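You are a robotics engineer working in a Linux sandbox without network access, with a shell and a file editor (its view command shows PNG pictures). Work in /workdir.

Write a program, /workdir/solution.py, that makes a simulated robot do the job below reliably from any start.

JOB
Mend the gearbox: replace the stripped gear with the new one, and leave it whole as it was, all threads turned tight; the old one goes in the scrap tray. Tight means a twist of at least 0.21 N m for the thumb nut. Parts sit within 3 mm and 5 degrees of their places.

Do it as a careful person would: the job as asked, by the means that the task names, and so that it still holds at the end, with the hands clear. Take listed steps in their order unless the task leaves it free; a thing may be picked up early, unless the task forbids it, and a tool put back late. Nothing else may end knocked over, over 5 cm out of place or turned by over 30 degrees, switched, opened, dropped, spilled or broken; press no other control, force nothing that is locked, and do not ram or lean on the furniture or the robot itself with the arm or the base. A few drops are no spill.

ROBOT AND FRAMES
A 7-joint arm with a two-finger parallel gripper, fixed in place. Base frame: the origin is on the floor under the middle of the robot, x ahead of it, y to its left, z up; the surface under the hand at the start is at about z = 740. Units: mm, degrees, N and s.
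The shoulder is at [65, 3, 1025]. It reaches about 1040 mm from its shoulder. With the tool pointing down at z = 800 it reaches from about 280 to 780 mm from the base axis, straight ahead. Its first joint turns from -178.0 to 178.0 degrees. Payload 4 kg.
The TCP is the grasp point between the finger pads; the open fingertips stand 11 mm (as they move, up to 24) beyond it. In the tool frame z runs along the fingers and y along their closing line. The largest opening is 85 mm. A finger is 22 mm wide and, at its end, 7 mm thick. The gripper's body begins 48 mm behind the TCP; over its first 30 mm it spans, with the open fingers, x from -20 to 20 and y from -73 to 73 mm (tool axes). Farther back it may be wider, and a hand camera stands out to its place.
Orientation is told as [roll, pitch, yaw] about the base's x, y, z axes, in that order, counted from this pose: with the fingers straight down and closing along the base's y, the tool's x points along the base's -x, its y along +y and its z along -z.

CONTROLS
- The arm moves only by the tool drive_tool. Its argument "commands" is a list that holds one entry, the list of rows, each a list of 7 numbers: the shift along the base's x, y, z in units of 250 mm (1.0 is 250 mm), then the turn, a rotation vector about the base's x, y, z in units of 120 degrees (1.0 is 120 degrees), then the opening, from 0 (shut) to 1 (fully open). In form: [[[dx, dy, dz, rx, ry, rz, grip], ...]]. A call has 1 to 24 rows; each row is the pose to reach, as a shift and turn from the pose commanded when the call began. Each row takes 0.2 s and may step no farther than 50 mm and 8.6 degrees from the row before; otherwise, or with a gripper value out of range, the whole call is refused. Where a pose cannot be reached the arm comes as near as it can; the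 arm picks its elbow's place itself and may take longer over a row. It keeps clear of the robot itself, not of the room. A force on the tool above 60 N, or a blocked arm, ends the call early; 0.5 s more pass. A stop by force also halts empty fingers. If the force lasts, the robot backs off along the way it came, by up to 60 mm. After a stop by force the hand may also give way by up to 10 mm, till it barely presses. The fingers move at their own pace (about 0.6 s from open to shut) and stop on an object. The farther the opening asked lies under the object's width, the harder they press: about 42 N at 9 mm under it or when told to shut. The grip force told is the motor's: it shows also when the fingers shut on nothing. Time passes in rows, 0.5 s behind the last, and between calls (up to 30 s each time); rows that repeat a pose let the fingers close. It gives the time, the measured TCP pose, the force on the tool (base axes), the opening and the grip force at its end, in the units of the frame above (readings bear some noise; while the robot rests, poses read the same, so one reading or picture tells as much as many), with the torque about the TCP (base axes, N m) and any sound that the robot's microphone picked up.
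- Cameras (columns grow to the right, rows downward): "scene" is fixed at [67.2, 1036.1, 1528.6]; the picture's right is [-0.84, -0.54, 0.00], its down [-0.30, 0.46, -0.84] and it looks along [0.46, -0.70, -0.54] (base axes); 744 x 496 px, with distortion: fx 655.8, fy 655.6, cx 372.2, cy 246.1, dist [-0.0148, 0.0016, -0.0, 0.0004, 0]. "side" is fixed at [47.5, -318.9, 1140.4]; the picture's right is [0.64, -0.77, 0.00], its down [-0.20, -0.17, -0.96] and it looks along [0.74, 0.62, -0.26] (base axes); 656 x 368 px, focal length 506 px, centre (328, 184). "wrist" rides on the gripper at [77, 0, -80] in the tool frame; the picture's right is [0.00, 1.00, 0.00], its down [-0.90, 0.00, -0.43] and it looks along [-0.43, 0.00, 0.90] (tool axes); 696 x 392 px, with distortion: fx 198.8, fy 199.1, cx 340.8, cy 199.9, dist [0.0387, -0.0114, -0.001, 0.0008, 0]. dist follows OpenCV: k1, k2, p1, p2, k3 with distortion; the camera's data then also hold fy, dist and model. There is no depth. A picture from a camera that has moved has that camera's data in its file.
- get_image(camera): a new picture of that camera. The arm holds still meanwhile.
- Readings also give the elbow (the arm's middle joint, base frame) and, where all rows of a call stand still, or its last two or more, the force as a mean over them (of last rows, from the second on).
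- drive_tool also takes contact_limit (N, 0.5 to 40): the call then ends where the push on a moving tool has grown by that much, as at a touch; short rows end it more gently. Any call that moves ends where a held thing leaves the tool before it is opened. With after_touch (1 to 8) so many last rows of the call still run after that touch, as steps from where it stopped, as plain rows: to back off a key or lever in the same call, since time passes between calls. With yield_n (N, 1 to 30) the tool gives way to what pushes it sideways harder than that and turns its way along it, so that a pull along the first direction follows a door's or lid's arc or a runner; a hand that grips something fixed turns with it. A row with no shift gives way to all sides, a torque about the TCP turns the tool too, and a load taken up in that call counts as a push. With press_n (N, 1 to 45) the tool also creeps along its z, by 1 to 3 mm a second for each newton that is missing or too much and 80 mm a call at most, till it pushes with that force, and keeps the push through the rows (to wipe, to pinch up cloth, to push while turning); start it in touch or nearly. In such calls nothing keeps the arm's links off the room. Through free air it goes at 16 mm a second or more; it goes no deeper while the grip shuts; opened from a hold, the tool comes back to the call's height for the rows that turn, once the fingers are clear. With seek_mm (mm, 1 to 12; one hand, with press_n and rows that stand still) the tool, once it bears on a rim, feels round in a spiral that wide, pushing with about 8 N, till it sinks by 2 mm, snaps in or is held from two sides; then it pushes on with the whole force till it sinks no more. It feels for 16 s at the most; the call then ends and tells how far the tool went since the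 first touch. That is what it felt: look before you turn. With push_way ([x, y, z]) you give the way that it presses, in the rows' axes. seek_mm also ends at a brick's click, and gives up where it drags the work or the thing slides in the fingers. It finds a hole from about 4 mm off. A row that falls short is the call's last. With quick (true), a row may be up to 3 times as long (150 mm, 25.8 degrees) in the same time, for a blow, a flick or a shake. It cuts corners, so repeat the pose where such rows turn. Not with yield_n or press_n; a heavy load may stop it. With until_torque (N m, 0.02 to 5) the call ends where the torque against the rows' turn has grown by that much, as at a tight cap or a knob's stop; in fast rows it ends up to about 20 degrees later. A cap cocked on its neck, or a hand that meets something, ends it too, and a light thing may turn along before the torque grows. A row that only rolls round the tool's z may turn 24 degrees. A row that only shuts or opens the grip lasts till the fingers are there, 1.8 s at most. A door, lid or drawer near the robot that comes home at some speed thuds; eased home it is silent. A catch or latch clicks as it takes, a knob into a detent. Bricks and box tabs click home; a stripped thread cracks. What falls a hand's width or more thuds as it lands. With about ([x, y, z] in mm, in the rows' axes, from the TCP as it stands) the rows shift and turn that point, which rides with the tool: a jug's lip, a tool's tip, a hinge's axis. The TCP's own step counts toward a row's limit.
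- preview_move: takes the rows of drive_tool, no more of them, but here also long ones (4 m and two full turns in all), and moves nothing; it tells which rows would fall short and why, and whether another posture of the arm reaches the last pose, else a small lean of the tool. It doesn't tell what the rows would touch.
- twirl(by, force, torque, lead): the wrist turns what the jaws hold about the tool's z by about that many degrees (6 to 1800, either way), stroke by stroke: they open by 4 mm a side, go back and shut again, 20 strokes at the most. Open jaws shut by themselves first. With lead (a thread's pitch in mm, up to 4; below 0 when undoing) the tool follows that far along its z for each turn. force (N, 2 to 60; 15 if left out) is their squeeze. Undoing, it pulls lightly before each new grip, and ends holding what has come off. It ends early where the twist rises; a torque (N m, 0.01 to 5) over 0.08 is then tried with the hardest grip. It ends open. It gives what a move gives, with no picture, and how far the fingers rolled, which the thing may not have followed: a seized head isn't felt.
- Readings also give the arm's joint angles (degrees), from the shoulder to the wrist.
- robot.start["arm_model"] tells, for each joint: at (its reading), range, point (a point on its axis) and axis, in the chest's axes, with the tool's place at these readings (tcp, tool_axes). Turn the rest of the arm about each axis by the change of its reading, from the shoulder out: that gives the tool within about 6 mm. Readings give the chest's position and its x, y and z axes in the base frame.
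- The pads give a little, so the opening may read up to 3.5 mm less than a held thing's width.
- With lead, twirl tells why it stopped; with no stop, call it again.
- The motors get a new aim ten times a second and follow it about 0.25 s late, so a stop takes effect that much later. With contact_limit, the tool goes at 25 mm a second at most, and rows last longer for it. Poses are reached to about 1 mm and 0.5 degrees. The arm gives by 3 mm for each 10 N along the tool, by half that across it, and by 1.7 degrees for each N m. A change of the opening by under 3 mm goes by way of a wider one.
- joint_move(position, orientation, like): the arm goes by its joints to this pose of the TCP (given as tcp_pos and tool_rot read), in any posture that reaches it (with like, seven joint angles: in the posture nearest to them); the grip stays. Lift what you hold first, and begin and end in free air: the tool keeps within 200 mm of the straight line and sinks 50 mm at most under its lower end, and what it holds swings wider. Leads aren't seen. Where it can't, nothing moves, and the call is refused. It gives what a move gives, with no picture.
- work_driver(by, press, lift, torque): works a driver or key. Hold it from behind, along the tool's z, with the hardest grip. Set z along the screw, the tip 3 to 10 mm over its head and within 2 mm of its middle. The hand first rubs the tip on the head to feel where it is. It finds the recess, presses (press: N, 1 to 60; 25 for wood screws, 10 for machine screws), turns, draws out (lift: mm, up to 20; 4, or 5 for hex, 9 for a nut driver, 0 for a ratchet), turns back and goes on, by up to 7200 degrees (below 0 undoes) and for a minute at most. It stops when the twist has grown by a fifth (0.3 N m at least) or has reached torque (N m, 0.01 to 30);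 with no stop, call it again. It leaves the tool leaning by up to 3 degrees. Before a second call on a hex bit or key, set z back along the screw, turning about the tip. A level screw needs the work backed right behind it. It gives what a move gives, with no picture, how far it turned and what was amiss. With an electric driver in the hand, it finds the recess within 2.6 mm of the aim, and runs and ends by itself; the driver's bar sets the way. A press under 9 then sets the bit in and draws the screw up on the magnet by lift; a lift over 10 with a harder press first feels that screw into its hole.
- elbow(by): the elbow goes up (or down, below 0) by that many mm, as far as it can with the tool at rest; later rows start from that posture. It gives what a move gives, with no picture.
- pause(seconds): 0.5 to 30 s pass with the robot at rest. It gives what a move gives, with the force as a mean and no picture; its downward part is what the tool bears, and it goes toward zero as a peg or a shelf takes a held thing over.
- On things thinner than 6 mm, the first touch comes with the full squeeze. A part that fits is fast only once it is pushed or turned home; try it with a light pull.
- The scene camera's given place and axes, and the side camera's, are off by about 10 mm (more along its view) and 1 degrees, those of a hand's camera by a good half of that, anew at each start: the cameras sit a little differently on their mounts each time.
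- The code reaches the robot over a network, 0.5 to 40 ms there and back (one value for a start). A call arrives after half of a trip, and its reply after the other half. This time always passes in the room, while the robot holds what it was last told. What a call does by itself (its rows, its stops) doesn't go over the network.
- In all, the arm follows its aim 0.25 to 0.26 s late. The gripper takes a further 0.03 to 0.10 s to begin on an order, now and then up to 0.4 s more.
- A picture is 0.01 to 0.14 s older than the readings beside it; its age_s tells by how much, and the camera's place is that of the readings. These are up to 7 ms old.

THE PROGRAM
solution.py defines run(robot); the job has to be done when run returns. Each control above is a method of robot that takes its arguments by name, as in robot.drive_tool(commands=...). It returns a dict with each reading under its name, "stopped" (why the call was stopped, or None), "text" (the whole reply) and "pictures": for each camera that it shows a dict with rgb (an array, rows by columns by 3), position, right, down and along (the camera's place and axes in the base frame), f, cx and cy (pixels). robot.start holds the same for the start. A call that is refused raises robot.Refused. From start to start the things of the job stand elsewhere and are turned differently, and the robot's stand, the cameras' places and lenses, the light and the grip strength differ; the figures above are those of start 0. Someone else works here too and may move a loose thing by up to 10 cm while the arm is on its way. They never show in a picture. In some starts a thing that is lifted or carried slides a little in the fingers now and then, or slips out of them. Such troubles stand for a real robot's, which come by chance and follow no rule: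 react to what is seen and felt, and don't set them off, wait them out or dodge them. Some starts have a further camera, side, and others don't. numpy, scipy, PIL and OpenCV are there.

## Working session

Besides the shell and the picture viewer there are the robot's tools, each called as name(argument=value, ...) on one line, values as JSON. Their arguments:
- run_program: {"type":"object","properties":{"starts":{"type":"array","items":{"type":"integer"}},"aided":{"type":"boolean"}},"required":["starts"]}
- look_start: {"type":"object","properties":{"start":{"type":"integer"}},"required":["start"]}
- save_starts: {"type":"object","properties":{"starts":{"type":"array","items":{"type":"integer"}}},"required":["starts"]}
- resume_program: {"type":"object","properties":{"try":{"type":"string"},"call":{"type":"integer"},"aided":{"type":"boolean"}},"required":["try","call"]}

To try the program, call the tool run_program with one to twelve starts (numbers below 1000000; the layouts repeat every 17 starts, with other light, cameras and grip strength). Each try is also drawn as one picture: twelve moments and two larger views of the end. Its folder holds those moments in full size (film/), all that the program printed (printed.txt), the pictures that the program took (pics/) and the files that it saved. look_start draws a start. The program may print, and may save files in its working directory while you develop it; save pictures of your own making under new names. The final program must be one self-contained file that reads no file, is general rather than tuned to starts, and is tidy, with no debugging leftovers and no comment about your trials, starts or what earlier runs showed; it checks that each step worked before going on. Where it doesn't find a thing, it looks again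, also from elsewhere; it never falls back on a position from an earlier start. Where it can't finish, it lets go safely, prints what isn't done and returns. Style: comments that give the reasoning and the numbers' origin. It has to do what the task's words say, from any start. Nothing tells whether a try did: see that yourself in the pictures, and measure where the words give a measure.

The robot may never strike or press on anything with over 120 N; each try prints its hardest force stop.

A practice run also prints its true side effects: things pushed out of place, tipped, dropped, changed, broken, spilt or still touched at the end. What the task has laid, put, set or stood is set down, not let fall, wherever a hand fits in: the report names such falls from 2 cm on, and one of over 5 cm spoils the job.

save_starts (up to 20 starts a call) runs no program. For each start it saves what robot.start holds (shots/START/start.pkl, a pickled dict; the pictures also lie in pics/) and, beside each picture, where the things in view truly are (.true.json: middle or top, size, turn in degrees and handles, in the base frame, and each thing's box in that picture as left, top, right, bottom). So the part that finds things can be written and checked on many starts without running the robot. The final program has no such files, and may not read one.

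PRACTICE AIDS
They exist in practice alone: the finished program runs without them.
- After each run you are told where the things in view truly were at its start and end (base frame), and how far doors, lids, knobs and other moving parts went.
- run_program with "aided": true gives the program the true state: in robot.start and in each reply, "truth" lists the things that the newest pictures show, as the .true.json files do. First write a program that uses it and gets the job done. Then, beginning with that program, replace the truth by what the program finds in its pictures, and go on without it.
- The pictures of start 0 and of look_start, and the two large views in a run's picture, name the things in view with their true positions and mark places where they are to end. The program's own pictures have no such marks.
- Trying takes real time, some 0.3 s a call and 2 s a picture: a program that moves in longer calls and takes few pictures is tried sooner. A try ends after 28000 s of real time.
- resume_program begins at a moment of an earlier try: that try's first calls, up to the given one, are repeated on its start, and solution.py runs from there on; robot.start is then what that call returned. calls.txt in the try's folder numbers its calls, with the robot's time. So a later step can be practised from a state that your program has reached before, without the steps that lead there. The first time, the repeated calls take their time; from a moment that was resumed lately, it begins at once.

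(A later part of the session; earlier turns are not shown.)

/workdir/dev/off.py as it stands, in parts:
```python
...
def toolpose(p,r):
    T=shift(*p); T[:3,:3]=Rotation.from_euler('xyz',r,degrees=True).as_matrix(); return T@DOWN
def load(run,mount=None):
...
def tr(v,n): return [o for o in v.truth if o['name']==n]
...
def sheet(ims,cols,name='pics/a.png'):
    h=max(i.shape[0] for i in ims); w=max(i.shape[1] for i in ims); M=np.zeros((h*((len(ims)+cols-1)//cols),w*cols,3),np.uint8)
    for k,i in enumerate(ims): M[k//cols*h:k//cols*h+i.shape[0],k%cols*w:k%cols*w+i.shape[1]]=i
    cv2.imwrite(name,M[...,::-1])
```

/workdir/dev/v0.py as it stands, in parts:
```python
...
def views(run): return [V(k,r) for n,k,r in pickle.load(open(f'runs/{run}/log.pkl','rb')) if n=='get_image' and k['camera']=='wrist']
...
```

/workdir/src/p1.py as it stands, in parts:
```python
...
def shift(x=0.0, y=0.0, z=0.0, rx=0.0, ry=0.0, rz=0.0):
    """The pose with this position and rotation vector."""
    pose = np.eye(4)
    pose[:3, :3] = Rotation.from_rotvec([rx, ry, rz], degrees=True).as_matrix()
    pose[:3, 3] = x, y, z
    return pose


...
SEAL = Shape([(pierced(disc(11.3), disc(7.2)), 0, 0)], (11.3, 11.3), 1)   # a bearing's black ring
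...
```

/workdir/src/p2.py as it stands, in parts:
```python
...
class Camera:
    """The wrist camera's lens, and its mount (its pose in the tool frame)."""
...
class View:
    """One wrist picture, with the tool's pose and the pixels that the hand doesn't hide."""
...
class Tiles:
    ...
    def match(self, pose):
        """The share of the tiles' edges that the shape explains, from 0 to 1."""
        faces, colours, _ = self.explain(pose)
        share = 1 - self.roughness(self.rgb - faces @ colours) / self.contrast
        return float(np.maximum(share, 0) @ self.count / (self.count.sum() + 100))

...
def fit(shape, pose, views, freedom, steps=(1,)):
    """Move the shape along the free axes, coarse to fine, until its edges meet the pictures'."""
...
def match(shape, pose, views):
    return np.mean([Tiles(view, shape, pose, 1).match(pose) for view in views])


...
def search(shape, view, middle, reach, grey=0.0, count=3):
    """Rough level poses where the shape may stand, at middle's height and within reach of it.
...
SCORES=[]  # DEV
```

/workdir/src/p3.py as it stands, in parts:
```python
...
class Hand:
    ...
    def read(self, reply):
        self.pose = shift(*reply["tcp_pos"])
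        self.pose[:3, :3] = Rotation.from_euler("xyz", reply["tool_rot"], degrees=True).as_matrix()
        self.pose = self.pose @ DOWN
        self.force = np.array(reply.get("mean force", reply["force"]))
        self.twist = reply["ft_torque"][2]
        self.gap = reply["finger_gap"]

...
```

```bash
        if match(PLATE, pose, views[-1:]) < 0.45:
            return False
        self.move_gearbox(pose)
        return True

    def find_gearbox(self):
        for _ in range(3):
            if self.track_gearbox(self.look_at(self.gearbox, yaw_of(self.gearbox) + 180)):
                return
            view = self.look_from(self.station(0, -40, 250))
            for seed in search(PLATE, view, self.gearbox, 150, self.grey, count=1):
                turn = wrap(yaw_of(seed) - yaw_of(self.gearbox), 180)
                self.move_gearbox(shift(*seed[:3, 3], rz=yaw_of(self.gearbox) + turn))
                self.track_gearbox([view])
        raise Trouble("the gearbox is no longer to be seen")

    # Finding loose things

    def look_at(self, pose, yaw):
        """Two views of a place: from straight above it, then with the fingers above it."""
        above = tool_pose((*pose[:2, 3], self.level + TRAVEL), yaw)
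        if self.hand.spare_reach(above) < 0 or self.leaflet_distance(outward(above, hand_points())).min() < 20:
            above = tool_pose(above[:3, 3] - (20, 0, 0), 180, 0, -14)
        return [self.look_from(above @ shift(-60)), self.look_from(above)]

    def plausible(self, thing, pose, views):
        """Whether this fit is the thing itself: not its twin, its print, or a chance pattern."""
        twin = any(other is not thing and other.shape is thing.shape and apart(other.pose, pose) < 12
                   for other in self.things)
        note("  candidate", thing.name, numbers(pose), [round(match(thing.shape, pose, [view]), 2) for view in views], top_hue(thing.shape, pose, views[-1]) - self.grey)  # DEV
        return (not twin and self.leaflet_distance(pose[:3, 3]) > 0
                and match(thing.shape, pose, views) > SEEN
                and min(match(thing.shape, pose, [view]) for view in views) > SEEN / 2
                and thing.shape.hue(*(top_hue(thing.shape, pose, views[-1]) - self.grey)))

    def sightings(self, thing):
        """Look over the bench from one station after another, and yield where the thing seems."""
        for station in ((0, -40, 190), (-230, -40, 190), (230, -40, 190), (0, -240, 220),
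                        (-420, -160, 220), (420, -160, 220)):
            view = self.look_from(self.station(*station))
            middle = levelled(view.pose, self.level)
            poses = [settle(thing.shape, seed, [view], UPRIGHT)
                     for seed in search(thing.shape, view, middle, 330, self.grey, count=4)]
            for pose in sorted(poses, key=lambda pose: -match(thing.shape, pose, [view])):
                if self.plausible(thing, pose, [view]):
                    yield pose

    def guesses(self, thing, near, views):
        """Poses that the thing may have in two close views: as expected, else at any height."""
        shape, eye = thing.shape, views[-1].pose[:3, 3]
        yield settle(shape, near, views, FREE)
        for height in (0, 20, 40):
            for seed in search(shape, views[-1], levelled(near, self.level + height), 140, self.grey):
                pose = settle(shape, seed, views[-1:], UPRIGHT)
                # One view leaves the distance unsure; the other picks it along the line of sight.
                sight = (eye - pose[:3, 3]) / (eye[2] - pose[2, 3])
                pose = best_of(shape, [shift(*sight * up) @ pose for up in range(-15, 16, 3)], views)
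                yield settle(shape, fit(shape, pose, views, FREE, (2, 1)), views, FREE)

    def rested(self, thing, pose, views):
        """A fit within 3 mm of lying flat on a known surface is taken to lie exactly so."""
        if np.radians(tilt_of(pose)) * thing.shape.size[0] > 2.5:
            return pose
        pose = fit(thing.shape, levelled(pose, pose[2, 3]), views, UPRIGHT)
        heights = [0, -BOARD_THICK, RAIL_HEIGHT if thing is self.cover else PLATE_THICK]
        if thing.seat is not None:
            heights.append(thing.seat[2, 3])
        for height in heights:
            if abs(self.level + height - pose[2, 3]) < 3:
                return fit(thing.shape, levelled(pose, self.level + height), views, FLAT)
        return pose

    def find(self, thing):
        """Measure the thing from close by: where it should be, else wherever it is sighted."""
        for near in itertools.chain([thing.pose], self.sightings(thing)):
            for _ in range(3):
                views = self.look_at(near, WORK_YAW)
                pose = next((guess for guess in self.guesses(thing, near, views)
                             if self.plausible(thing, guess, views)), None)
                if pose is None:
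                    break
                if apart(pose, near) < 30:
                    thing.pose = self.rested(thing, pose, views)
                    check(thing)  # DEV
                    return views
                near = pose
        raise Trouble(f"the {thing.name} is nowhere to be seen")

    # Room to work in

    def leaflet_distance(self, points):
        """The leaflet, 420 wide, rises at 53 degrees from 20 mm behind the board's far edge."""
        x, y, z = np.moveaxis(inward(self.board, points), -1, 0)
        return np.maximum(0.8 * (y + 170) + 0.6 * (z + BOARD_THICK), abs(x) - 240)

    def distances(self, points, but):
        """The points' least distance from each thing that stands on the bench."""
        others = [(FRAME, self.gearbox), (RAILS, self.rails)]
        others += [(thing.shape, thing.pose) for thing in self.things if thing is not but]
        return np.array([shape.distance(inward(pose, points)).min(-1) for shape, pose in others])

    def awkwardness(self, tool, part, opening):
        """A cost for holding the part with the tool in this pose; infinite if it can't be done."""
        spare = self.hand.spare_reach(raised(tool, self.level + TRAVEL - tool[2, 3]))
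        yaw = tool_numbers(tool)[3]
        if spare < 0 or not 35 < yaw - bearing(tool) < 325:
            return np.inf
        points = outward(tool, hand_points(part.width, opening))
        room = np.append(self.distances(points, part),
                         [BOARD.distance(inward(self.board, points)).min(),
                          self.leaflet_distance(points).min() - 8])
        if room.min() < 0.5:
            return np.inf
        return ((np.maximum(6 - room, 0) ** 2).sum() + 0.3 * tilt_of(tool) + 0.3 * max(10 - spare, 0)
                + 0.02 * abs(yaw - WORK_YAW))

    def looks_bare(self, pose, shape):
        """Whether the newest view of this place shows plain wood: things may have been moved."""
        for view in reversed(self.recent):
            rgb, seen = view.sample(outward(pose, grid_of(*np.add(shape.size, 4), 3.0)))
            if seen.mean() > 0.8:
                return is_yellowish(*(hue_of(rgb[seen]) - self.grey).T).mean() > 0.95
        return True

    def free_places(self, part):
        """Level poses where the part can wait with room for the fingers, the handiest first."""
        length, width = part.shape.size
        spine = grid_of(length - width, 0, 6.0, 1.0)[0]
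        places = []
        if part is self.cover:      # on the rails the pads get its whole edge
            for x, y in itertools.product((0, -15, 15, -30, 30), (0, 10, -10)):
                pose = self.rails @ shift(x, y, RAIL_HEIGHT)
                room = self.distances(outward(raised(pose, -RAIL_HEIGHT), spine), part)
                if np.delete(room, 1).min() > width + 10:
                    places.append((abs(x) + abs(y) - 1000, pose))
        for x, y in itertools.product(range(-360, 361, 15), range(-105, 106, 15)):
            pose = self.board @ shift(x, y)
            if abs(x) + length < 390 and self.distances(outward(pose, spine), part).min() > width + 26:
                places.append((apart(pose, self.gearbox @ part.seat) - 0.5 * y, pose))
        places = [pose for _, pose in sorted(places, key=lambda place: place[0])
                  if part is self.cover or box(264, 56)(complex(*inward(self.rails, pose[:3, 3])[:2])) > width]
        return itertools.chain((pose for pose in places if self.looks_bare(pose, part.shape)), places)
E
cat > src/p5.py <<'E'


# ---------------------------------------------------------------- the repair

STROKE = 235.0      # a nut's turn per grip: ten quick rows, well inside the last joint's range
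LIGHT_GRIP = 24.0   # about 14 N on a nut: enough to spin it, too little to drag the gearbox
TIGHT = 0.35        # well over the 0.21 N m asked; near 0.55 the gearbox itself would turn


class Repair:
    """The handling of the parts. Each step returns True once it has seen its aim reached."""

    def __init__(self, robot):
        self.robot = robot
        self.hand = Hand(robot)
        self.bench = Bench(self.hand)
        self.held = None        # the part being carried
        self.in_hand = None     # its pose in the tool frame
        self.opening = WIDE_OPEN    # the gap that frees it

    def persist(self, step, *arguments):
        """Repeat a step, with an empty hand each time, until it finds its work done."""
        why = "it did not stay in place"
        for _ in range(12):
            try:
                self.let_go()
                if step(*arguments):
                    return
            except (Trouble, self.robot.Refused) as trouble:
                why = trouble
                say("  trouble:", str(why)[:90])  # DEV
        raise Trouble(why)

    # Taking and leaving

    def holds(self, part):
        return abs(self.hand.gap - part.width) < 4

    def grasps(self, part):
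        """Tool poses that hold the part by its rim, with a cost for each.

        Leaning about the closing line keeps the pads flat on the rim and adds reach.
        """
        if part is self.bench.cover:
            # Held 8 mm off its middle, the fingers pass the large gear beneath it.
            places = [(shift(x, rz=yaw), abs(x - 8) / 5) for x in (8, -10, 25, -30, 45) for yaw in (0, 180)]
            above = -3.5 if abs(part.pose[2, 3] - self.bench.level) > 6 else 1.0
        else:
            # With the fingers square to a gear's hex, they will stand square to the gearbox.
            places = [(shift(rz=yaw), abs(wrap(yaw, 60)) / 6 * (part.shape is not NUT))
                      for yaw in range(0, 360, 10)]
            above = 2.5
        for (place, cost), lean in itertools.product(places, range(-28, 29, 4)):
            for height in {above, max(above, 1.0), 2.5 if above < 2 else 6.0}:
                slant = np.sin(np.radians(lean))
                tip = shift(-3 * slant, 0, height + 11 * abs(slant), ry=lean)
                yield (part.pose @ place @ tip @ shift(z=fingertip(part.width)) @ DOWN,
                       cost + 0.2 * abs(lean) + 8 * (height - above))

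    def close_on(self, part, tool, opening):
        """Come down round the part, feeling the last of the way, and shut the fingers."""
        hand, self.opening = self.hand, opening
        over = tool.copy()
        over[:3, 3] += 16 * part.pose[:3, 2]
        self.bench.travel(raised(over, self.bench.level + TRAVEL - over[2, 3]), gap=opening)
        hand.go(over)
        if hand.go(tool, speed=20, contact_limit=5):
            if np.linalg.norm((hand.pose - tool)[:3, 3]) > 3:
                raise Trouble(f"the fingers met something on their way to the {part.name}")
            hand.go(raised(hand.aim, 1 + fingertip(part.width) - fingertip(opening)))
        hand.grip(0)
        if not self.holds(part):
            raise Trouble(f"the fingers shut to {hand.gap:.0f} mm, which is not the {part.name}")
        # The fingers draw the part to their middle, and square the cover to their pads.
        self.in_hand = between(hand.pose, part.pose)
        if part is self.bench.cover:
            self.in_hand = shift(rz=-np.degrees(self.in_hand[1, 0] * np.sign(self.in_hand[0, 0]))) @ self.in_hand
        self.in_hand[1, 3] = 0

    def take(self, part):
        """Grip the part where it was just found, and draw it up off whatever it is on."""
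        if part.shape is NUT and self.on_post(part):
            self.unscrew(part)
        else:
            choices = [(cost + extra + self.bench.awkwardness(tool, part, opening), tool, opening)
                       for tool, cost in self.grasps(part)
                       for opening, extra in ((part.width + 14, 0), (part.width + 7, 6))]
            cost, tool, opening = min(choices, key=lambda choice: choice[0])
            note("grasp", part.name, cost, tool_numbers(tool), opening)  # DEV
            if cost == np.inf:
                raise Trouble(f"there is no room to grip the {part.name}")
            self.close_on(part, tool, opening)
        self.held, part.fitted = part, False
        self.draw_up()

    def draw_up(self):
        """Within the gearbox, lift gently until the held part is off the posts."""
        hand, bench, part = self.hand, self.bench, self.held
        pose = hand.pose @ self.in_hand
        rise = bench.level + part.post_top + 3 - pose[2, 3]
        if rise < 0 or FRAME.distance(inward(bench.gearbox, pose[:3, 3])) > part.shape.size[1]:
            return
        goal = raised(hand.aim, rise)
        for _ in range(4):
            # The arm gives 0.15 mm per newton across: moving by as much takes the side load off.
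            goal = shift(*0.15 * hand.force[:2]) @ goal
            if not hand.go(goal, speed=25, contact_limit=8):
                return
        self.release()
        raise Trouble(f"the {part.name} is wedged")

    def release(self):
        if self.held:
            self.held.pose, self.held = self.hand.pose @ self.in_hand, None
        if self.hand.opening < self.opening:
            self.hand.grip(min(WIDE_OPEN, max(self.opening, self.hand.gap + 7)))
        rise = self.bench.level + TRAVEL - self.hand.aim[2, 3]
        if rise > 3:
            self.hand.go(raised(self.hand.aim, rise))

    def let_go(self):
        """Empty the hand safely: set down what it still holds, and rise clear."""
        part = self.held
        if part:
            self.hand.go(self.hand.aim, rest=4)     # after a slip the fingers need time to shut
            if self.holds(part):
                self.draw_up()
                self.park()
            else:
                part.pose, self.held = levelled(self.hand.pose @ self.in_hand, self.bench.level), None
        self.release()

    def tool_for(self, poses):
        """The handiest tool pose that puts the held part in one of these poses, or None."""
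        tools = [pose @ np.linalg.inv(self.in_hand) for pose in poses]
        costs = [self.bench.awkwardness(tool, self.held, self.opening) + tilt_of(pose)
                 for tool, pose in zip(tools, poses)]
        return tools[np.argmin(costs)] if min(costs) < np.inf else None

    def set_down(self, tool):
        """Lower the held part until it is felt to rest, and only then open."""
        self.bench.travel(raised(tool, 16), speed=150)
        self.hand.go(raised(tool, -3), speed=14, contact_limit=3)
        self.release()

    def park(self):
        turns = range(0, 360, 15 if self.held.shape.round else 180)
        for place in self.bench.free_places(self.held):
            tool = self.tool_for([place @ shift(rz=turn) for turn in turns])
            if tool is not None:
                return self.set_down(tool)
        raise Trouble(f"there is no free place for the {self.held.name}")

    # Fitting

    def on_post(self, part):
        pose = between(self.bench.gearbox, part.pose)
        return apart(pose, part.seat) < 4 and part.seat[2, 3] - 4 < pose[2, 3] < part.post_top - 2

    def seated(self, part):
        pose = between(self.bench.gearbox @ part.seat, part.pose)
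        note("seated?", part.name, numbers(pose))  # DEV
        return np.linalg.norm(pose[:3, 3]) < 2.5 and tilt_of(pose) < 2

    def check_hold(self):
        """Measure the part between the fingers, where it may have slid, and the gearbox below."""
        part, view = self.held, self.bench.look()
        expected = view.tool @ self.in_hand
        pose = fit(part.shape, expected, [view], FLAT, (1, 1))
        slid = best_of(part.shape, [fit(part.shape, raised(expected, -down), [view], FREE, (2, 1, 1))
                                    for down in (0, 3, 6, 9)], [view])
        note("hold", part.name, numbers(between(expected, pose)), match(part.shape, pose, [view]), "free", numbers(between(expected, slid)), match(part.shape, slid, [view]))  # DEV
        if match(part.shape, slid, [view]) > 1.3 * match(part.shape, pose, [view]) + 0.05:
            pose = slid
        if match(part.shape, pose, [view]) > SEEN / 2:
            self.in_hand = between(view.tool, pose)
        part.pose = expected; check(part)  # DEV
        part.pose = view.tool @ self.in_hand
        check(part)  # DEV
        if not self.bench.track_gearbox([view]):
            raise Trouble("the gearbox has been moved")

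    def insert(self):
        """Lower the held part over its posts, as far as it goes without screwing."""
        hand, bench, part = self.hand, self.bench, self.held
        home = raised(part.seat, THREAD if part.shape is NUT else 0)
        depth = part.post_top - home[2, 3]

        def tool_at_home():
            tool = self.tool_for([bench.gearbox @ home @ shift(rz=turn)
                                  for turn in range(0, 360, part.shape.symmetry)])
            if tool is None:
                raise Trouble(f"the {part.name} can't be fitted as it is held")
            return tool

        bench.travel(raised(tool_at_home(), depth + 14), speed=150, rest=1)
        self.check_hold()
        goal = tool_at_home()
        hand.go(raised(goal, depth + 2.5), speed=50)
        # The play is about as small as the arm's scatter. Where the part lands on an edge, it is
        # lifted a little and tried again on a widening spiral; pushing would tip it in the fingers.
        lowest, tries, aim = np.inf, 0, goal
        while tries < 14:
            hand.go(raised(aim, -1.5), speed=7, contact_limit=3)
            short = (hand.pose - goal)[2, 3]
            note("insert", part.name, "short %.1f" % short, tries)  # DEV
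            if short < 2.5:
                return
            say("   peck", part.name, "short %.1f" % short, tries)  # DEV
            if short < lowest - 2:
                lowest, tries, goal = short, 0, aim
            radius, angle = 0.5 * np.sqrt(tries), 2.4 * tries
            turn = np.degrees(0.7 / part.shape.size[0]) * (0, 1, -1)[tries % 3]
            aim = shift(radius * np.cos(angle), radius * np.sin(angle)) @ goal
            aim = aim @ self.in_hand @ shift(rz=turn) @ np.linalg.inv(self.in_hand)
            hand.go(raised(hand.aim, 1.5), raised(aim, short + 1.5))
            tries += 1
        raise Trouble(f"the {part.name} stops {short:.0f} mm short of its seat")

    # The thumb nuts

    def nut_tool(self, nut, height, yaw):
        """The tool pose on a nut this far above its seat; yaw counts from the wrist's mid-range."""
        seat = self.bench.gearbox @ nut.seat
        return tool_pose(outward(seat, (0, 0, height + 3 + fingertip(nut.width))), bearing(seat) + 180 + yaw)

    def regrip_nut(self, nut, height, yaw, gap):
        hand, tool = self.hand, self.nut_tool(nut, height, yaw)
        hand.grip(self.opening)
        hand.roll(tool_numbers(tool)[3] - tool_numbers(hand.aim)[3])
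        hand.go(tool)
        hand.grip(gap)
        if not self.holds(nut) or hand.gap < LIGHT_GRIP + 1.5:
            raise Trouble("the thumb nut is not between the fingers")

    def nut_height(self, nut):
        return max(0.0, nut.pose[2, 3] - self.bench.level - NUT_LEVEL)

    def unscrew(self, nut):
        """Turn the nut up its thread, until a light pull draws it off."""
        hand, height, lead = self.hand, self.nut_height(nut), PITCH * STROKE / 360
        self.close_on(nut, self.nut_tool(nut, height + lead / 2, -STROKE / 2), nut.width + 11)
        nut.fitted = False
        for _ in range(18):
            hand.roll(STROKE)
            height = min(height + lead, THREAD)
            nut.pose = raised(self.bench.gearbox @ nut.seat, height)
            if height == THREAD and not hand.go(raised(hand.aim, 4), speed=10, contact_limit=4):
                self.in_hand = between(hand.aim, raised(nut.pose, 4))
                self.in_hand[:2, 3] = 0
                return
            self.regrip_nut(nut, height + lead / 2, -STROKE / 2, LIGHT_GRIP)
        raise Trouble("the thumb nut does not come off")

    def screw_down(self, nut, height):
        """Spin the nut down with a light grip, then tighten it with the full one."""
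        hand, lead = self.hand, PITCH * STROKE / 360
        for _ in range(20):
            self.regrip_nut(nut, max(height, 0), STROKE / 2, LIGHT_GRIP)
            hand.go(raised(hand.aim, -lead))    # about 3 N down, which starts the thread
            stiff = hand.roll(-STROKE, until_torque=0.14)
            height -= lead
            nut.pose = raised(self.bench.gearbox @ nut.seat, max(height, 0))
            if (stiff or height < -lead) and self.tighten(nut, max(height, 0)):
                say("   tight at height %.1f" % height)  # DEV
                return height < 2.5     # stiff any higher up, it is cross-threaded
        return False

    def tighten(self, nut, height):
        """Turn slowly, as the arm stops 0.25 s late; tell whether the twist was reached."""
        self.regrip_nut(nut, height, 40, 0)
        return any(self.hand.roll(-46, step=2, until_torque=max(0.05, TIGHT - self.hand.twist))
                   for _ in range(2))

    # The steps

    def locate(self, part):
        if part.fitted:
            self.bench.find_gearbox()
        else:
            views = self.bench.find(part)
            if apart(part.pose, self.bench.gearbox @ part.seat) < 15:
                self.bench.track_gearbox(views)

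    def take_off(self, part):
        self.locate(part)
        outline = outward(between(self.bench.gearbox, part.pose), grid_of(*part.shape.size, 4.0))
        if not part.fitted and (outline[..., 2].max() < 4 or FRAME.distance(outline * (1, 1, 0)).min() > 0):
            return True
        self.take(part)
        self.park()
        return False

    def scrap(self, part):
        bench = self.bench
        bench.find(bench.tray)
        self.locate(part)
        inside = between(bench.tray.pose, part.pose)
        if abs(inside[:2, 3]).max() < 32 and inside[2, 3] < TRAY_FLOOR + 6:
            return True
        self.take(part)
        # If the tray is beyond the upright hand's reach, the gear touches down on its near edge.
        poses = [shift(*outward(bench.tray.pose, (0, 0, TRAY_FLOOR + 23 * np.sin(np.radians(lean)))),
                       rz=bearing(bench.tray.pose)) @ shift(ry=-lean) @ shift(rz=turn)
                 for lean in range(0, 25, 2) for turn in range(0, 360, 15)]
        tool = self.tool_for(poses)
        note("scrap", None if tool is None else tool_numbers(tool))  # DEV
        if tool is None:
            raise Trouble("the scrap tray is out of reach")
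        self.set_down(tool)
        return False

    def put_on(self, part):
        self.locate(part)
        part.fitted = self.seated(part)
        if not part.fitted:
            self.take(part)
            self.insert()
            self.release()
        return part.fitted

    def screw_on(self, nut):
        self.locate(nut)
        if nut.fitted:
            return True
        self.take(nut)
        self.insert()
        nut.pose, self.held = self.hand.pose @ self.in_hand, None
        nut.fitted = self.screw_down(nut, THREAD)
        return False

    def steps(self):
        bench = self.bench
        # The large gear overhangs the stripped one, so it has to come off as well.
        above = [bench.cover, bench.small, bench.large]
        yield "find the gearbox, the new gear and the tray", bench.survey
        for part in bench.nuts + above:
            yield f"take off the {part.name}", self.take_off, part
        yield "put the stripped gear in the scrap tray", self.scrap, bench.old
        for part in [bench.new] + above[::-1]:
            yield f"fit the {part.name}", self.put_on, part
        for nut in bench.nuts:
            yield f"screw the {nut.name} tight", self.screw_on, nut


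def run(robot):
    robot = Spy(robot)  # DEV
    repair = Repair(robot)
    steps = list(repair.steps())
    for number, (name, *step) in enumerate(steps):
        say(name)  # DEV
        try:
            repair.persist(*step)
        except Trouble as trouble:
            print(f"Could not {name}: {trouble}.")
            print("Not done:", "; ".join(later[0] for later in steps[number:]))
            try:
                repair.persist(lambda: True)
            except Trouble as last:
                print(f"The hand could not be cleared: {last}.")
            return
    print("The gearbox is mended and the stripped gear lies in the scrap tray.")
E
python3 - <<'E'
s=open('src/p2.py').read()
s=s.replace('''    def sample(self, points, blur=0.0):''','''    def without(self, things):
        """This view with those things left out."""
        view = copy.copy(self)
        view.open = self.open.copy()
        for thing in things:
            view.hide(outward(thing.pose, thing.shape.corners))
        return view

    def sample(self, points, blur=0.0):''')
open('src/p2.py','w').write(s)
s=open('src/p1.py').read().replace("import itertools","import copy\nimport itertools"); open('src/p1.py','w').write(s)
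s=open('src/p2.py').read().replace("        SCORES.append(best.max())\n","        SCORES.append(best.max())  # DEV\n").replace("SCORES=[]\n","SCORES=[]  # DEV\n"); open('src/p2.py','w').write(s)
E
cat > src/dev.py <<'E'


import pickle, time, traceback
np.set_printoptions(precision=2, suppress=True, linewidth=250)
D = dict(n=0, clock=0, truth=None, log=[], lines=[], keep={}, last=None)
def numbers(T): return np.array([*T[:3, 3], yaw_of(T), tilt_of(T)])
def note(*a): D['lines'].append('%d %.0f ' % (D['n'], D['clock']) + ' '.join('%.2f' % x if isinstance(x, float) else str(x) for x in a))
def say(*a): note('##', *a)
def keep(k, v): D['keep'][k] = v
def check(t):
    c = [o for o in D['truth'] or [] if o['name'].replace('gearbox ', '') in t.name and 'centre' in o]
    if not c: return note('FOUND', t.name, numbers(t.pose))
    m = outward(t.pose, (0, 0, t.shape.height / 2)); o = min(c, key=lambda o: np.linalg.norm(o['centre'] - m))
    note('FOUND', t.name, numbers(t.pose), 'ERR', m - o['centre'], 'yaw %.1f' % wrap(yaw_of(t.pose) - o['yaw'], min(180, t.shape.symmetry)), 'true tilt', o['tilt'])
class Spy:
    def __init__(s, r): s.r = r; s.start = r.start; s.Refused = r.Refused
    def __getattr__(s, name):
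        def f(**k):
            r = getattr(s.r, name)(**k); D['n'] += 1; D['clock'] = r.get('clock', D['clock'])
            if name == 'get_image':
                D['truth'] = r.get('truth'); L = D['last']
                D['log'].append(dict(n=D['n'], pose=(L['tcp_pos'], L['tool_rot']), gap=L['finger_gap'], truth=r.get('truth'), age=r['pictures']['wrist'].get('age_s')))
            else: D['last'] = r
            return r
        return f
real_run = run
def run(robot):
    t = time.time(); c = time.process_time()
    try: real_run(robot)
    except Exception: note(traceback.format_exc()); print(traceback.format_exc()[-500:])
    finally:
        print('calls', D['n'], 'clock', D['clock'], 'real %.0f cpu %.0f' % (time.time() - t, time.process_time() - c), 'troubles', sum('trouble:' in l for l in D['lines']), 'pecks', sum('peck' in l for l in D['lines']))
        open('notes.txt', 'w').write('\n'.join(D['lines'])); pickle.dump((D['log'], D['keep']), open('views.pkl', 'wb'))
E
cat > dev/build.sh <<'E'
cd /workdir
if [ "$1" = final ]; then cat src/p[1-5].py | grep -v '# DEV$' > solution.py; else cat src/p[1-5].py src/dev.py $2 > solution.py; fi
python3 -c "import ast;ast.parse(open('/workdir/solution.py').read())" && wc -l solution.py
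E
cat > src/x1.py <<'E'
_steps = Repair.steps
def steps(self):
    yield next(_steps(self))
    yield 'x', lambda: (self.bench.find_gearbox(), self.bench.find(self.bench.tray), self.bench.find(self.bench.new), self.take(self.bench.new), self.bench.travel(raised(self.hand.aim, 80), rest=1), self.bench.look(), self.park(), self.bench.find(self.bench.new))
Repair.steps = steps
E
sh dev/build.sh dev src/x1.py; sed -i 's/p=fit(sh,ps\[0\].*/p=settle(sh,ps[0],[v],FLAT)/; /best_turn/d; s/match(sh,\(.\),v)/match(sh,\1,[v])/g; s/search(sh,v,T,10,grey)/search(sh,v,T,130,grey)/' dev/t7.py; python3 dev/t7.py
```

```text
1329 solution.py
grey [ 0.09 -0.11]
7 new gear [0.47 0.32 0.2 ] seed [-1.33  0.   -4.08] flat [-0.76  0.    0.53] 0.71 free [-0.92  0.05  0.21  0.49  0.27] 0.71 hue [-0.01  0.  ] 0.2 0.3s
7 gearbox cover [0.41 0.23 0.2 ] seed [  0.     0.   176.92] flat [ -0.1   -0.48 179.97] 0.69 free [ -0.08  -0.64  -0.86 179.95   0.21] 0.70 hue [ 0.02 -0.04] 2.2 0.2s
8 small gear [0.42] seed [ 0.    2.4  -9.17] flat [ -0.02   1.03 -29.88] 0.33 free [-0.19  2.6   2.48 29.94  1.09] 0.31 hue [ 1.79 -0.11] 0.2 0.3s
9 small gear [0.57] seed [  0.   0. -30.] flat [-0.17  0.35  0.1 ] 0.65 free [-0.61  1.2  -1.48  0.19  4.21] 0.67 hue [ 1.57 -0.02] 0.1 0.3s
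9 large gear [0.64] seed [0.   0.   1.83] flat [-0.19  0.55 -0.02] 0.50 free [-0.29  0.62 -0.26 -0.06  0.85] 0.50 hue [-0.99  0.98] 0.1 0.4s
12 small gear [0.73] seed [ 0.    2.4  -9.17] flat [0.02 0.6  0.88] 0.58 free [-0.02  1.38  1.63  0.47  1.23] 0.57 hue [ 1.66 -0.09] 0.3 0.3s
12 thumb nut [0.68 0.61 0.27] seed [ 0.  0. -2.] flat [ 0.24 -0.05  6.43] 0.47 free [ 0.04 -1.77 -0.19  6.36  5.45] 0.44 hue [ 0.25 -1.09] 0.1 0.1s
13 stripped gear [0.28 0.16 0.16] seed [-76.    26.67   1.83] flat [-76.27  26.89   7.22] 0.05 free [-75.51  26.38   0.25   9.27   5.07] 0.06 hue [ 0.19 -0.37] 0.1 1.0s
14 stripped gear [0.28 0.21 0.17] seed [-73.33  22.67   1.83] flat [-70.15  23.31   9.09] 0.07 free [-68.99  23.7    1.9    7.77   3.03] 0.07 hue [ 0.19 -0.38] 0.1 0.7s
15 large gear [0.78] seed [0.   1.56 1.83] flat [-0.52  0.11  0.18] 0.49 free [-0.57  0.67  0.31  0.22  3.17] 0.46 hue [-0.94  0.96] 0.1 0.4s
15 small gear [0.73] seed [  0.   0. -30.] flat [ -0.14  -0.15 -14.7 ] 0.39 free [  0.37  -0.7   -9.33 -14.76   2.42] 0.46 hue [ 1.64 -0.05] 0.2 0.3s
18 stripped gear [0.59 0.13 0.12] seed [0.   0.   1.83] flat [-0.5   0.35 -0.28] 0.47 free [-0.56  1.14  0.92 -0.29  2.34] 0.48 hue [ 0.24 -0.26] 0.2 0.3s
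3 thumb nut [0.71 0.43 0.12] seed [  0.    2.4 -10. ] flat [-0.45  0.78  6.94] 0.44 free [-0.36 -2.49 -3.79  7.19  4.75] 0.53 hue [ 0.3  -1.21] 0.1 0.1s
2 thumb nut [0.43 0.22 0.16] seed [-1.2  1.2  5. ] flat [-0.53  0.84  6.53] 0.42 free [ 0.84 -1.29 -2.38  6.62  2.18] 0.48 hue [ 0.31 -1.32] 0.1 0.1s
4 thumb nut [0.3  0.29 0.15] seed [-1.2  1.2  2. ] flat [-0.47  0.3   6.59] 0.50 free [ 1.77 -1.76 -2.79  6.53  2.85] 0.49 hue [ 0.3  -1.22] 0.1 0.1s
11 small gear [0.32] seed [ 0.    4.8  -9.17] flat [ 0.43  0.85 -0.05] 0.25 free [ 0.47  1.98  1.26 -0.05  1.16] 0.23 hue [ 1.85 -0.1 ] 0.2 0.3s
14 large gear [0.55] seed [0.   3.11 1.83] flat [0.09 0.54 0.36] 0.36 free [ 0.04  1.44  0.94 -0.18  1.23] 0.37 hue [-0.99  0.96] 0.1 0.6s
17 stripped gear [0.3  0.3  0.19] seed [  0.   -93.33 -30.  ] flat [ -6.5  -89.18 -28.59] 0.06 free [ -6.46 -83.09   3.2  -27.8    0.86] 0.06 hue [ 0.15 -0.29] 0.1 0.4s
5 gearbox cover [0.18 0.12 0.11] seed [  0.     2.38 176.92] flat [  -0.03    1.53 -179.93] 0.47 free [   0.06    0.58   -0.9  -179.96    1.03] 0.57 hue [ 0.01 -0.03] 1.5 0.5s
6 gearbox cover [0.27 0.14 0.13] seed [  0.     2.38 176.92] flat [ -0.04   0.5  179.93] 0.53 free [ -0.01   0.69  -0.76 179.98   0.59] 0.61 hue [ 0.01 -0.03] 1.6 0.4s
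18 scrap tray [0.56] seed [-3.06  3.06  0.  ] flat [-1.73  0.34  0.08] 0.25 free [-0.81 -0.23 -0.94 -0.12  0.57] 0.29 hue [ 1.05 -0.02] 0.1 0.5s
3 scrap tray [0.33 0.13] seed [ 0.   -6.11  0.  ] flat [-0.77 -4.08 -0.39] 0.46 free [ 1.57 -3.57 -5.24  0.1   4.26] 0.54 hue [ 1.03 -0.02] 0.1 0.4s
23 small gear [0.75] seed [  1.2   0.  -30. ] flat [0.73 0.17 0.13] 0.66 free [ 0.64  0.29 -2.96  0.12  1.74] 0.65 hue [ 1.56 -0.03] 0.2 0.3s
23 large gear [0.78] seed [0.   1.56 1.83] flat [ 0.36  0.57 -0.07] 0.70 free [ 0.26  0.18 -1.2   0.04  0.57] 0.72 hue [-0.95  0.97] 0.1 0.5s
```

run_program(starts=[1,5,7,10,14,15], aided=true)

```text
start 1: the program ran to its end; ended at 367 s after 254 calls; force stops 0; side effects: none; picture: runs/007_start1/film.png
truly, at the start (base frame, mm): new gear middle [792.0, -259.0, 758.0], turned 34.0 degrees; small gear middle [690.0, 26.0, 788.0], turned -90.0 degrees; large gear middle [690.0, -15.0, 788.0], turned -90.0 degrees; gearbox cover middle [690.0, 10.0, 803.0], turned -90.0 degrees; thumb nut middle [690.0, 96.0, 808.0], turned -90.0 degrees; thumb nut middle [690.0, -76.0, 808.0], turned -90.0 degrees; stripped gear middle [690.0, 26.0, 776.0], turned -90.0 degrees; scrap tray top [745.0, 225.0, 755.0], turned -90.0 degrees; gearbox base middle [690.0, 10.0, 784.0], turned -90.0 degrees; gearbox kit board middle [670.0, 10.0, 751.0], turned -90.0 degrees
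truly, at the end (base frame, mm): new gear middle [792.0, -259.0, 758.0], turned 34.0 degrees; small gear middle [690.0, 26.0, 788.0], turned -90.0 degrees; large gear middle [690.0, -15.0, 788.0], turned -90.0 degrees; gearbox cover middle [690.0, 10.0, 803.0], turned -90.0 degrees; thumb nut middle [690.0, 96.0, 808.0], turned -90.0 degrees; thumb nut middle [690.0, -76.0, 808.0], turned -90.0 degrees; stripped gear middle [690.0, 26.0, 776.0], turned -90.0 degrees; scrap tray top [745.0, 225.0, 755.0], turned -90.0 degrees; gearbox base middle [690.0, 10.0, 784.0], turned -90.0 degrees; gearbox kit board middle [670.0, 10.0, 751.0], turned -90.0 degrees; scrap tray middle [745.0, 225.0, 765.0], turned -90.0 degrees; drive gearbox leaflet middle [937.0, 17.0, 873.0], turned -90.0 degrees
Could not x: the gearbox is no longer to be seen.
Not done: x
calls 254 clock 366.6 real 465 cpu 31 troubles 12 pecks 0

start 5: the program ran to its end; ended at 186 s after 144 calls; force stops 0; side effects: none; picture: runs/007_start5/film.png
truly, at the start (base frame, mm): new gear middle [737.0, -7.0, 758.0], turned 96.0 degrees; gear spacer middle [640.0, -66.0, 776.0], turned -90.0 degrees; small gear middle [640.0, -24.0, 788.0], turned -90.0 degrees; large gear middle [640.0, -66.0, 788.0], turned -90.0 degrees; gearbox cover middle [640.0, -40.0, 803.0], turned -90.0 degrees; thumb nut middle [640.0, 46.0, 808.0], turned -90.0 degrees; thumb nut middle [640.0, -126.0, 808.0], turned -90.0 degrees; stripped gear middle [640.0, -24.0, 776.0], turned -90.0 degrees; scrap tray top [695.0, 175.0, 755.0], turned -90.0 degrees; scrap tray middle [695.0, 175.0, 765.0], turned -90.0 degrees
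truly, at the end (base frame, mm): new gear middle [737.0, -7.0, 758.0], turned 96.0 degrees; gear spacer middle [640.0, -66.0, 776.0], turned -90.0 degrees; small gear middle [640.0, -24.0, 788.0], turned -90.0 degrees; large gear middle [640.0, -66.0, 788.0], turned -90.0 degrees; gearbox cover middle [640.0, -40.0, 803.0], turned -90.0 degrees; thumb nut middle [640.0, 46.0, 808.0], turned -90.0 degrees; thumb nut middle [640.0, -126.0, 808.0], turned -90.0 degrees; stripped gear middle [640.0, -24.0, 776.0], turned -90.0 degrees; scrap tray top [695.0, 175.0, 755.0], turned -90.0 degrees; gearbox base middle [640.0, -40.0, 784.0], turned -90.0 degrees; gearbox kit board middle [620.0, -40.0, 751.0], turned -90.0 degrees; scrap tray middle [695.0, 175.0, 765.0], turned -90.0 degrees
Could not find the gearbox, the new gear and the tray: no gearbox in sight.
Not done: find the gearbox, the new gear and the tray; x
calls 144 clock 185.7 real 269 cpu 10 troubles 12 pecks 0

start 7: the program ran to its end; ended at 84 s after 64 calls; force stops 0; side effects: none; picture: runs/007_start7/film.png
truly, at the start (base frame, mm): new gear middle [707.0, -220.0, 758.0], turned -9.0 degrees; small gear middle [690.0, -24.0, 788.0], turned -90.0 degrees; large gear middle [690.0, -66.0, 788.0], turned -90.0 degrees; gearbox cover middle [690.0, -40.0, 803.0], turned -90.0 degrees; thumb nut middle [690.0, 46.0, 808.0], turned -90.0 degrees; thumb nut middle [690.0, -126.0, 808.0], turned -90.0 degrees; stripped gear middle [690.0, -24.0, 776.0], turned -90.0 degrees; scrap tray top [745.0, 175.0, 755.0], turned -90.0 degrees
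truly, at the end (base frame, mm): new gear middle [594.0, -27.0, 758.0], turned -30.0 degrees; small gear middle [690.0, -24.0, 788.0], turned -90.0 degrees; large gear middle [690.0, -66.0, 788.0], turned -90.0 degrees; gearbox cover middle [690.0, -40.0, 803.0], turned -90.0 degrees; thumb nut middle [690.0, 46.0, 808.0], turned -90.0 degrees; thumb nut middle [690.0, -126.0, 808.0], turned -90.0 degrees; stripped gear middle [690.0, -24.0, 776.0], turned -90.0 degrees; scrap tray top [745.0, 175.0, 755.0], turned -90.0 degrees; gearbox kit board middle [670.0, -40.0, 751.0], turned -90.0 degrees; gearbox base middle [690.0, -40.0, 784.0], turned -90.0 degrees; scrap tray middle [745.0, 175.0, 765.0], turned -90.0 degrees; drive gearbox leaflet middle [945.0, 8.0, 873.0], turned -89.0 degrees
The gearbox is mended and the stripped gear lies in the scrap tray.
calls 64 clock 83.5 real 119 cpu 10 troubles 0 pecks 0

start 10: the program ran to its end; ended at 360 s after 254 calls; force stops 0; side effects: none; picture: runs/007_start10/film.png
truly, at the start (base frame, mm): new gear middle [723.0, -141.0, 758.0], turned -87.0 degrees; small gear middle [640.0, 26.0, 788.0], turned -90.0 degrees; large gear middle [640.0, -16.0, 788.0], turned -90.0 degrees; gearbox cover middle [640.0, 10.0, 803.0], turned -90.0 degrees; thumb nut middle [640.0, 96.0, 808.0], turned -90.0 degrees; thumb nut middle [640.0, -76.0, 808.0], turned -90.0 degrees; stripped gear middle [640.0, 26.0, 776.0], turned -90.0 degrees; scrap tray top [695.0, 225.0, 755.0], turned -90.0 degrees; gearbox base middle [640.0, 10.0, 784.0], turned -90.0 degrees; gearbox kit board middle [620.0, 10.0, 751.0], turned -90.0 degrees
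truly, at the end (base frame, mm): new gear middle [723.0, -141.0, 758.0], turned -87.0 degrees; small gear middle [640.0, 26.0, 788.0], turned -90.0 degrees; large gear middle [640.0, -16.0, 788.0], turned -90.0 degrees; gearbox cover middle [640.0, 10.0, 803.0], turned -90.0 degrees; thumb nut middle [640.0, 96.0, 808.0], turned -90.0 degrees; thumb nut middle [640.0, -76.0, 808.0], turned -90.0 degrees; stripped gear middle [640.0, 26.0, 776.0], turned -90.0 degrees; scrap tray top [695.0, 225.0, 755.0], turned -90.0 degrees; gearbox base middle [640.0, 10.0, 784.0], turned -90.0 degrees; gearbox kit board middle [620.0, 10.0, 751.0], turned -90.0 degrees; scrap tray middle [695.0, 225.0, 765.0], turned -90.0 degrees; drive gearbox leaflet middle [896.0, -4.0, 873.0], turned -90.0 degrees
Could not x: the gearbox is no longer to be seen.
Not done: x
calls 254 clock 360.3 real 489 cpu 29 troubles 12 pecks 0

start 14: the program ran to its end; ended at 140 s after 94 calls; force stops 0; side effects: none; picture: runs/007_start14/film.png
truly, at the start (base frame, mm): new gear middle [708.0, -62.0, 758.0], turned 11.0 degrees; small gear middle [740.0, 126.0, 788.0], turned -90.0 degrees; large gear middle [740.0, 84.0, 788.0], turned -90.0 degrees; gearbox cover middle [740.0, 110.0, 803.0], turned -90.0 degrees; thumb nut middle [740.0, 196.0, 808.0], turned -90.0 degrees; thumb nut middle [740.0, 24.0, 808.0], turned -90.0 degrees; stripped gear middle [740.0, 126.0, 776.0], turned -90.0 degrees; scrap tray top [795.0, 325.0, 755.0], turned -90.0 degrees
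truly, at the end (base frame, mm): new gear middle [708.0, -62.0, 758.0], turned 11.0 degrees; small gear middle [740.0, 126.0, 788.0], turned -90.0 degrees; large gear middle [740.0, 84.0, 788.0], turned -90.0 degrees; gearbox cover middle [740.0, 110.0, 803.0], turned -90.0 degrees; thumb nut middle [740.0, 196.0, 808.0], turned -90.0 degrees; thumb nut middle [740.0, 24.0, 808.0], turned -90.0 degrees; stripped gear middle [740.0, 126.0, 776.0], turned -90.0 degrees; scrap tray top [795.0, 325.0, 755.0], turned -90.0 degrees; gearbox kit board middle [720.0, 110.0, 751.0], turned -90.0 degrees; gearbox base middle [740.0, 110.0, 784.0], turned -90.0 degrees
Could not find the gearbox, the new gear and the tray: no gearbox in sight.
Not done: find the gearbox, the new gear and the tray; x
calls 94 clock 139.5 real 207 cpu 21 troubles 12 pecks 0

start 15: the program ran to its end; ended at 142 s after 94 calls; force stops 0; side effects: none; picture: runs/007_start15/film.png
truly, at the start (base frame, mm): new gear middle [555.0, -327.0, 758.0], turned 104.0 degrees; small gear middle [640.0, -174.0, 788.0], turned -90.0 degrees; large gear middle [640.0, -216.0, 788.0], turned -90.0 degrees; gearbox cover middle [640.0, -190.0, 803.0], turned -90.0 degrees; thumb nut middle [640.0, -104.0, 808.0], turned -90.0 degrees; thumb nut middle [640.0, -276.0, 808.0], turned -90.0 degrees; stripped gear middle [640.0, -174.0, 776.0], turned -90.0 degrees; scrap tray top [695.0, 25.0, 755.0], turned -90.0 degrees; scrap tray middle [695.0, 25.0, 765.0], turned -90.0 degrees
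truly, at the end (base frame, mm): new gear middle [555.0, -327.0, 758.0], turned 104.0 degrees; large gear middle [640.0, -216.0, 788.0], turned -90.0 degrees; gearbox cover middle [640.0, -190.0, 803.0], turned -90.0 degrees; thumb nut middle [640.0, -104.0, 808.0], turned -90.0 degrees; thumb nut middle [640.0, -276.0, 808.0], turned -90.0 degrees; stripped gear middle [640.0, -174.0, 776.0], turned -90.0 degrees; scrap tray top [695.0, 25.0, 755.0], turned -90.0 degrees; scrap tray middle [695.0, 25.0, 765.0], turned -90.0 degrees; gearbox base middle [640.0, -190.0, 784.0], turned -90.0 degrees; gearbox kit board middle [620.0, -190.0, 751.0], turned -90.0 degrees
Could not find the gearbox, the new gear and the tray: no gearbox in sight.
Not done: find the gearbox, the new gear and the tray; x
calls 94 clock 142.1 real 203 cpu 21 troubles 12 pecks 0
```

```bash
cd /workdir && for s in 1 5 7 10 14 15; do echo == $s; grep -v " drive " runs/007_start$s/notes.txt | head -$([ $s = 7 ] && echo 30 || echo 10) | cut -c1-290; done
```

```text
== 1
0 0 ## find the gearbox, the new gear and the tray
30 39 calibrated 13 [ 1.86  3.44 -3.14 -0.14  0.76  0.37 -5.81  1.99  0.26 -0.07] [ 0.08  0.29 35.54 54.47  0.43  0.25  0.24  0.24  0.26  0.2   0.54  0.12  0.23 39.05 63.67  0.17  0.31  0.52  0.13  0.1   0.74  0.32  0.16  0.16  0.41  0.19]
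34 47 board [669.27   7.91 751.76  89.99   0.  ] rails [-248.03   59.42    0.     -0.08    0.  ] 0.66
36 49   candidate scrap tray [745.01 221.79 749.66  -0.14   0.  ] [np.float64(0.29)] [ 0.98 -0.04]
36 49 FOUND scrap tray [745.01 221.79 749.66  -0.14   0.  ] ERR [ 0.01 -3.21 -1.34] yaw -0.1 true tilt 0
38 51   candidate new gear [ 791.28 -258.64  754.08   33.94    0.  ] [np.float64(0.67)] [ 0.02 -0.05]
38 51 FOUND new gear [ 791.28 -258.64  754.08   33.94    0.  ] ERR [-0.72  0.36  2.23] yaw -0.1 true tilt 0
38 51 ## x
42 58 plate [689.85   9.92 751.76  89.98   0.  ] moved [-0.17  0.15  0.    0.05  0.  ] 0.40
44 61 plate [690.35   9.75 751.76  89.78   0.  ] moved [14.07  0.05  0.    1.37  0.  ] 0.40
== 5
0 0 ## find the gearbox, the new gear and the tray
30 40 calibrated 13 [-48.91  -8.34  15.11  -4.43  19.27   8.45  12.1    3.9   23.05  -0.66] [25.83 23.87 25.95 24.1   0.18 39.18  3.54 16.07 39.81 47.36  0.78 19.79  4.69 39.42 10.6   9.06  9.46  0.39  3.02 10.91 66.61 19.48  8.57  3.21  1.37  2.53]
30 40 ##   trouble: the views of the gearbox disagree
64 80 calibrated 2 [   5.83   -4.73   97.28   66.92  -14.99  -34.59 -154.15  115.62   10.95   71.82] [1.   0.21 0.04 0.02]
64 80 ##   trouble: the views of the gearbox disagree
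72 93 ##   trouble: no gearbox in sight
80 104 ##   trouble: no gearbox in sight
88 114 ##   trouble: no gearbox in sight
96 124 ##   trouble: no gearbox in sight
104 134 ##   trouble: no gearbox in sight
== 7
0 0 ## find the gearbox, the new gear and the tray
30 38 calibrated 13 [  2.05   9.93 -13.85   0.14   0.3    0.2   -4.37   3.14   0.33  -0.11] [ 0.17  0.22 32.84 52.24  0.34  0.12  0.55  0.85  0.16  0.27  0.24  0.11  0.1   0.08  0.12  0.29  0.08  0.09  0.03  0.11  0.83  0.63  0.2   0.21  0.21  0.31]
34 45 board [669.73 -41.33 751.83  89.93   0.  ] rails [-248.97   58.96    0.      0.1     0.  ] 0.69
36 47   candidate scrap tray [746.21 173.88 747.     1.19   0.  ] [np.float64(0.29)] [ 0.69 -0.04]
36 47 FOUND scrap tray [746.21 173.88 747.     1.19   0.  ] ERR [ 1.21 -1.12 -4.  ] yaw 1.2 true tilt 0
38 49   candidate new gear [ 706.75 -218.78  755.41   51.23    0.  ] [np.float64(0.62)] [ 0.01 -0.01]
38 49 FOUND new gear [ 706.75 -218.78  755.41   51.23    0.  ] ERR [-0.25  1.22  3.56] yaw 0.2 true tilt 0
38 49 ## x
42 55 plate [689.72 -39.87 751.83  90.11   0.  ] moved [0.2  0.34 0.   0.22 0.  ] 0.55
46 59   candidate scrap tray [744.93 174.07 748.1    0.09   2.79] [np.float64(0.48), np.float64(0.57)] [ 0.84 -0.04]
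46 59 FOUND scrap tray [744.93 174.07 748.1    0.09   2.79] ERR [-0.1  -0.24 -2.91] yaw 0.1 true tilt 0
50 65   candidate new gear [ 707.01 -219.82  751.49   51.53    0.73] [np.float64(0.61), np.float64(0.48)] [ 0.01 -0.03]
50 65 FOUND new gear [ 707.11 -219.9   751.83   51.54    0.  ] ERR [ 0.11  0.1  -0.02] yaw 0.5 true tilt 0
50 65 grasp new gear 12.68 [ 707.11 -219.9   776.27  291.54    0.      0.  ] 58.50
64 84   candidate new gear [594.22 -26.42 751.95  29.68   2.41] [np.float64(0.63), np.float64(0.55)] [ 0.   -0.01]
64 84 FOUND new gear [594.55 -26.86 751.83  29.8    0.  ] ERR [ 0.55  0.14 -0.02] yaw -0.2 true tilt 0
== 10
0 0 ## find the gearbox, the new gear and the tray
30 38 calibrated 14 [-1.4   2.8  -4.49  0.04 -0.16  0.29  2.59  1.93  0.21 -1.77] [ 0.26  0.31 34.74 54.76  0.37  0.19  0.1   0.55  0.2   0.33  0.45  0.12 36.49 37.78  0.68  0.14  0.22  0.29  0.29  0.59  0.24  0.21  0.87  0.43  0.28  0.29  0.34  0.32]
34 45 board [621.24   9.87 751.71  89.98   0.  ] rails [-249.75   60.3     0.      0.05    0.  ] 0.65
36 48   candidate scrap tray [695.98 225.66 751.47   0.04   0.  ] [np.float64(0.38)] [ 0.99 -0.05]
36 48 FOUND scrap tray [695.98 225.66 751.47   0.04   0.  ] ERR [0.98 0.66 0.47] yaw 0.0 true tilt 0
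38 49   candidate new gear [ 723.38 -140.59  753.57   32.53    0.  ] [np.float64(0.7)] [ 0.   -0.02]
38 49 FOUND new gear [ 723.38 -140.59  753.57   32.53    0.  ] ERR [0.38 0.41 1.72] yaw -0.5 true tilt 0
38 49 ## x
42 56 plate [639.73   9.89 751.71  90.03   0.  ] moved [-0.15  0.35  0.    0.12  0.  ] 0.39
44 59 plate [640.85  10.92 751.71  89.72   0.  ] moved [ 4.51 -0.65  0.    1.31  0.  ] 0.32
== 14
0 0 ## find the gearbox, the new gear and the tray
6 13 ##   trouble: the gearbox's bearings are not where they seemed to be
14 24 ##   trouble: no gearbox in sight
22 36 ##   trouble: no gearbox in sight
30 48 ##   trouble: no gearbox in sight
38 59 ##   trouble: no gearbox in sight
46 71 ##   trouble: no gearbox in sight
54 82 ##   trouble: no gearbox in sight
62 94 ##   trouble: no gearbox in sight
70 105 ##   trouble: no gearbox in sight
== 15
0 0 ## find the gearbox, the new gear and the tray
6 12 ##   trouble: the gearbox's bearings are not where they seemed to be
14 24 ##   trouble: no gearbox in sight
22 36 ##   trouble: the gearbox's bearings are not where they seemed to be
30 48 ##   trouble: the gearbox's bearings are not where they seemed to be
38 59 ##   trouble: no gearbox in sight
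46 71 ##   trouble: no gearbox in sight
54 83 ##   trouble: no gearbox in sight
62 96 ##   trouble: the gearbox's bearings are not where they seemed to be
70 107 ##   trouble: no gearbox in sight
```

```bash
cd /workdir && cat >> dev/off.py <<'E'
def load2(run,told=False):
    log,keep=pickle.load(open(f'runs/{run}/views.pkl','rb')); vs={}; cam=None
    for e in log:
        f=f"runs/{run}/pics/{e['n']:03d}_wrist"; rgb=cv2.imread(f+'.png')[...,::-1]
        if cam is None:
            s=pickle.load(open('shots/0/start.pkl','rb')); cam=Camera(s['pictures']['wrist'],toolpose(s['tcp_pos'],s['tool_rot']))
            if 'mount' in keep and not told: cam.mount=keep['mount']
        v=View(cam,rgb,toolpose(*e['pose']),e['gap']); v.truth=e['truth']; v.age=e['age']; v.n=e['n']; vs[e['n']]=v
    return cam,vs,keep
E
cat > dev/t8.py <<'E'
exec(open('dev/off.py').read())
ims=[]
for s in (1,5,14):
    cam,vs,keep=load2(f'007_start{s}',True); V=list(vs.values())[:(15 if s<14 else 3)]; c=np.array(tr(V[0],'gearbox cover')[0]['centre'])
    for v in V[1:]:
        SCORES.clear(); ps=search(SEAL,v,shift(c[0],c[1],809),70,count=6); qs=[fit(SEAL,p,[v],(0,1,2),(1,1)) for p in ps]
        print(s,v.n,' '.join('(%d,%d,%d %.2f %.2f)'%(*(q[:3,3]-(c[0],c[1],809)),sc,match(SEAL,q,[v])) for q,sc in zip(qs,SCORES)))
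        if s==5: ims.append(v.rgb[::2,::2].astype(np.uint8))
sheet(ims,5)
E
python3 dev/t8.py
```

```text
[ WARN:0@0.457] global loadsave.cpp:275 findDecoder imread_('runs/007_start1/pics/002_wrist.png'): can't open/read file: check file path/integrity
Traceback (most recent call last):
  File "/workdir/dev/t8.py", line 4, in <module>
    cam,vs,keep=load2(f'007_start{s}',True); V=list(vs.values())[:(15 if s<14 else 3)]; c=np.array(tr(V[0],'gearbox cover')[0]['centre'])
                ~~~~~^^^^^^^^^^^^^^^^^^^^^^
  File "<string>", line 35, in load2
TypeError: 'NoneType' object is not subscriptable
```

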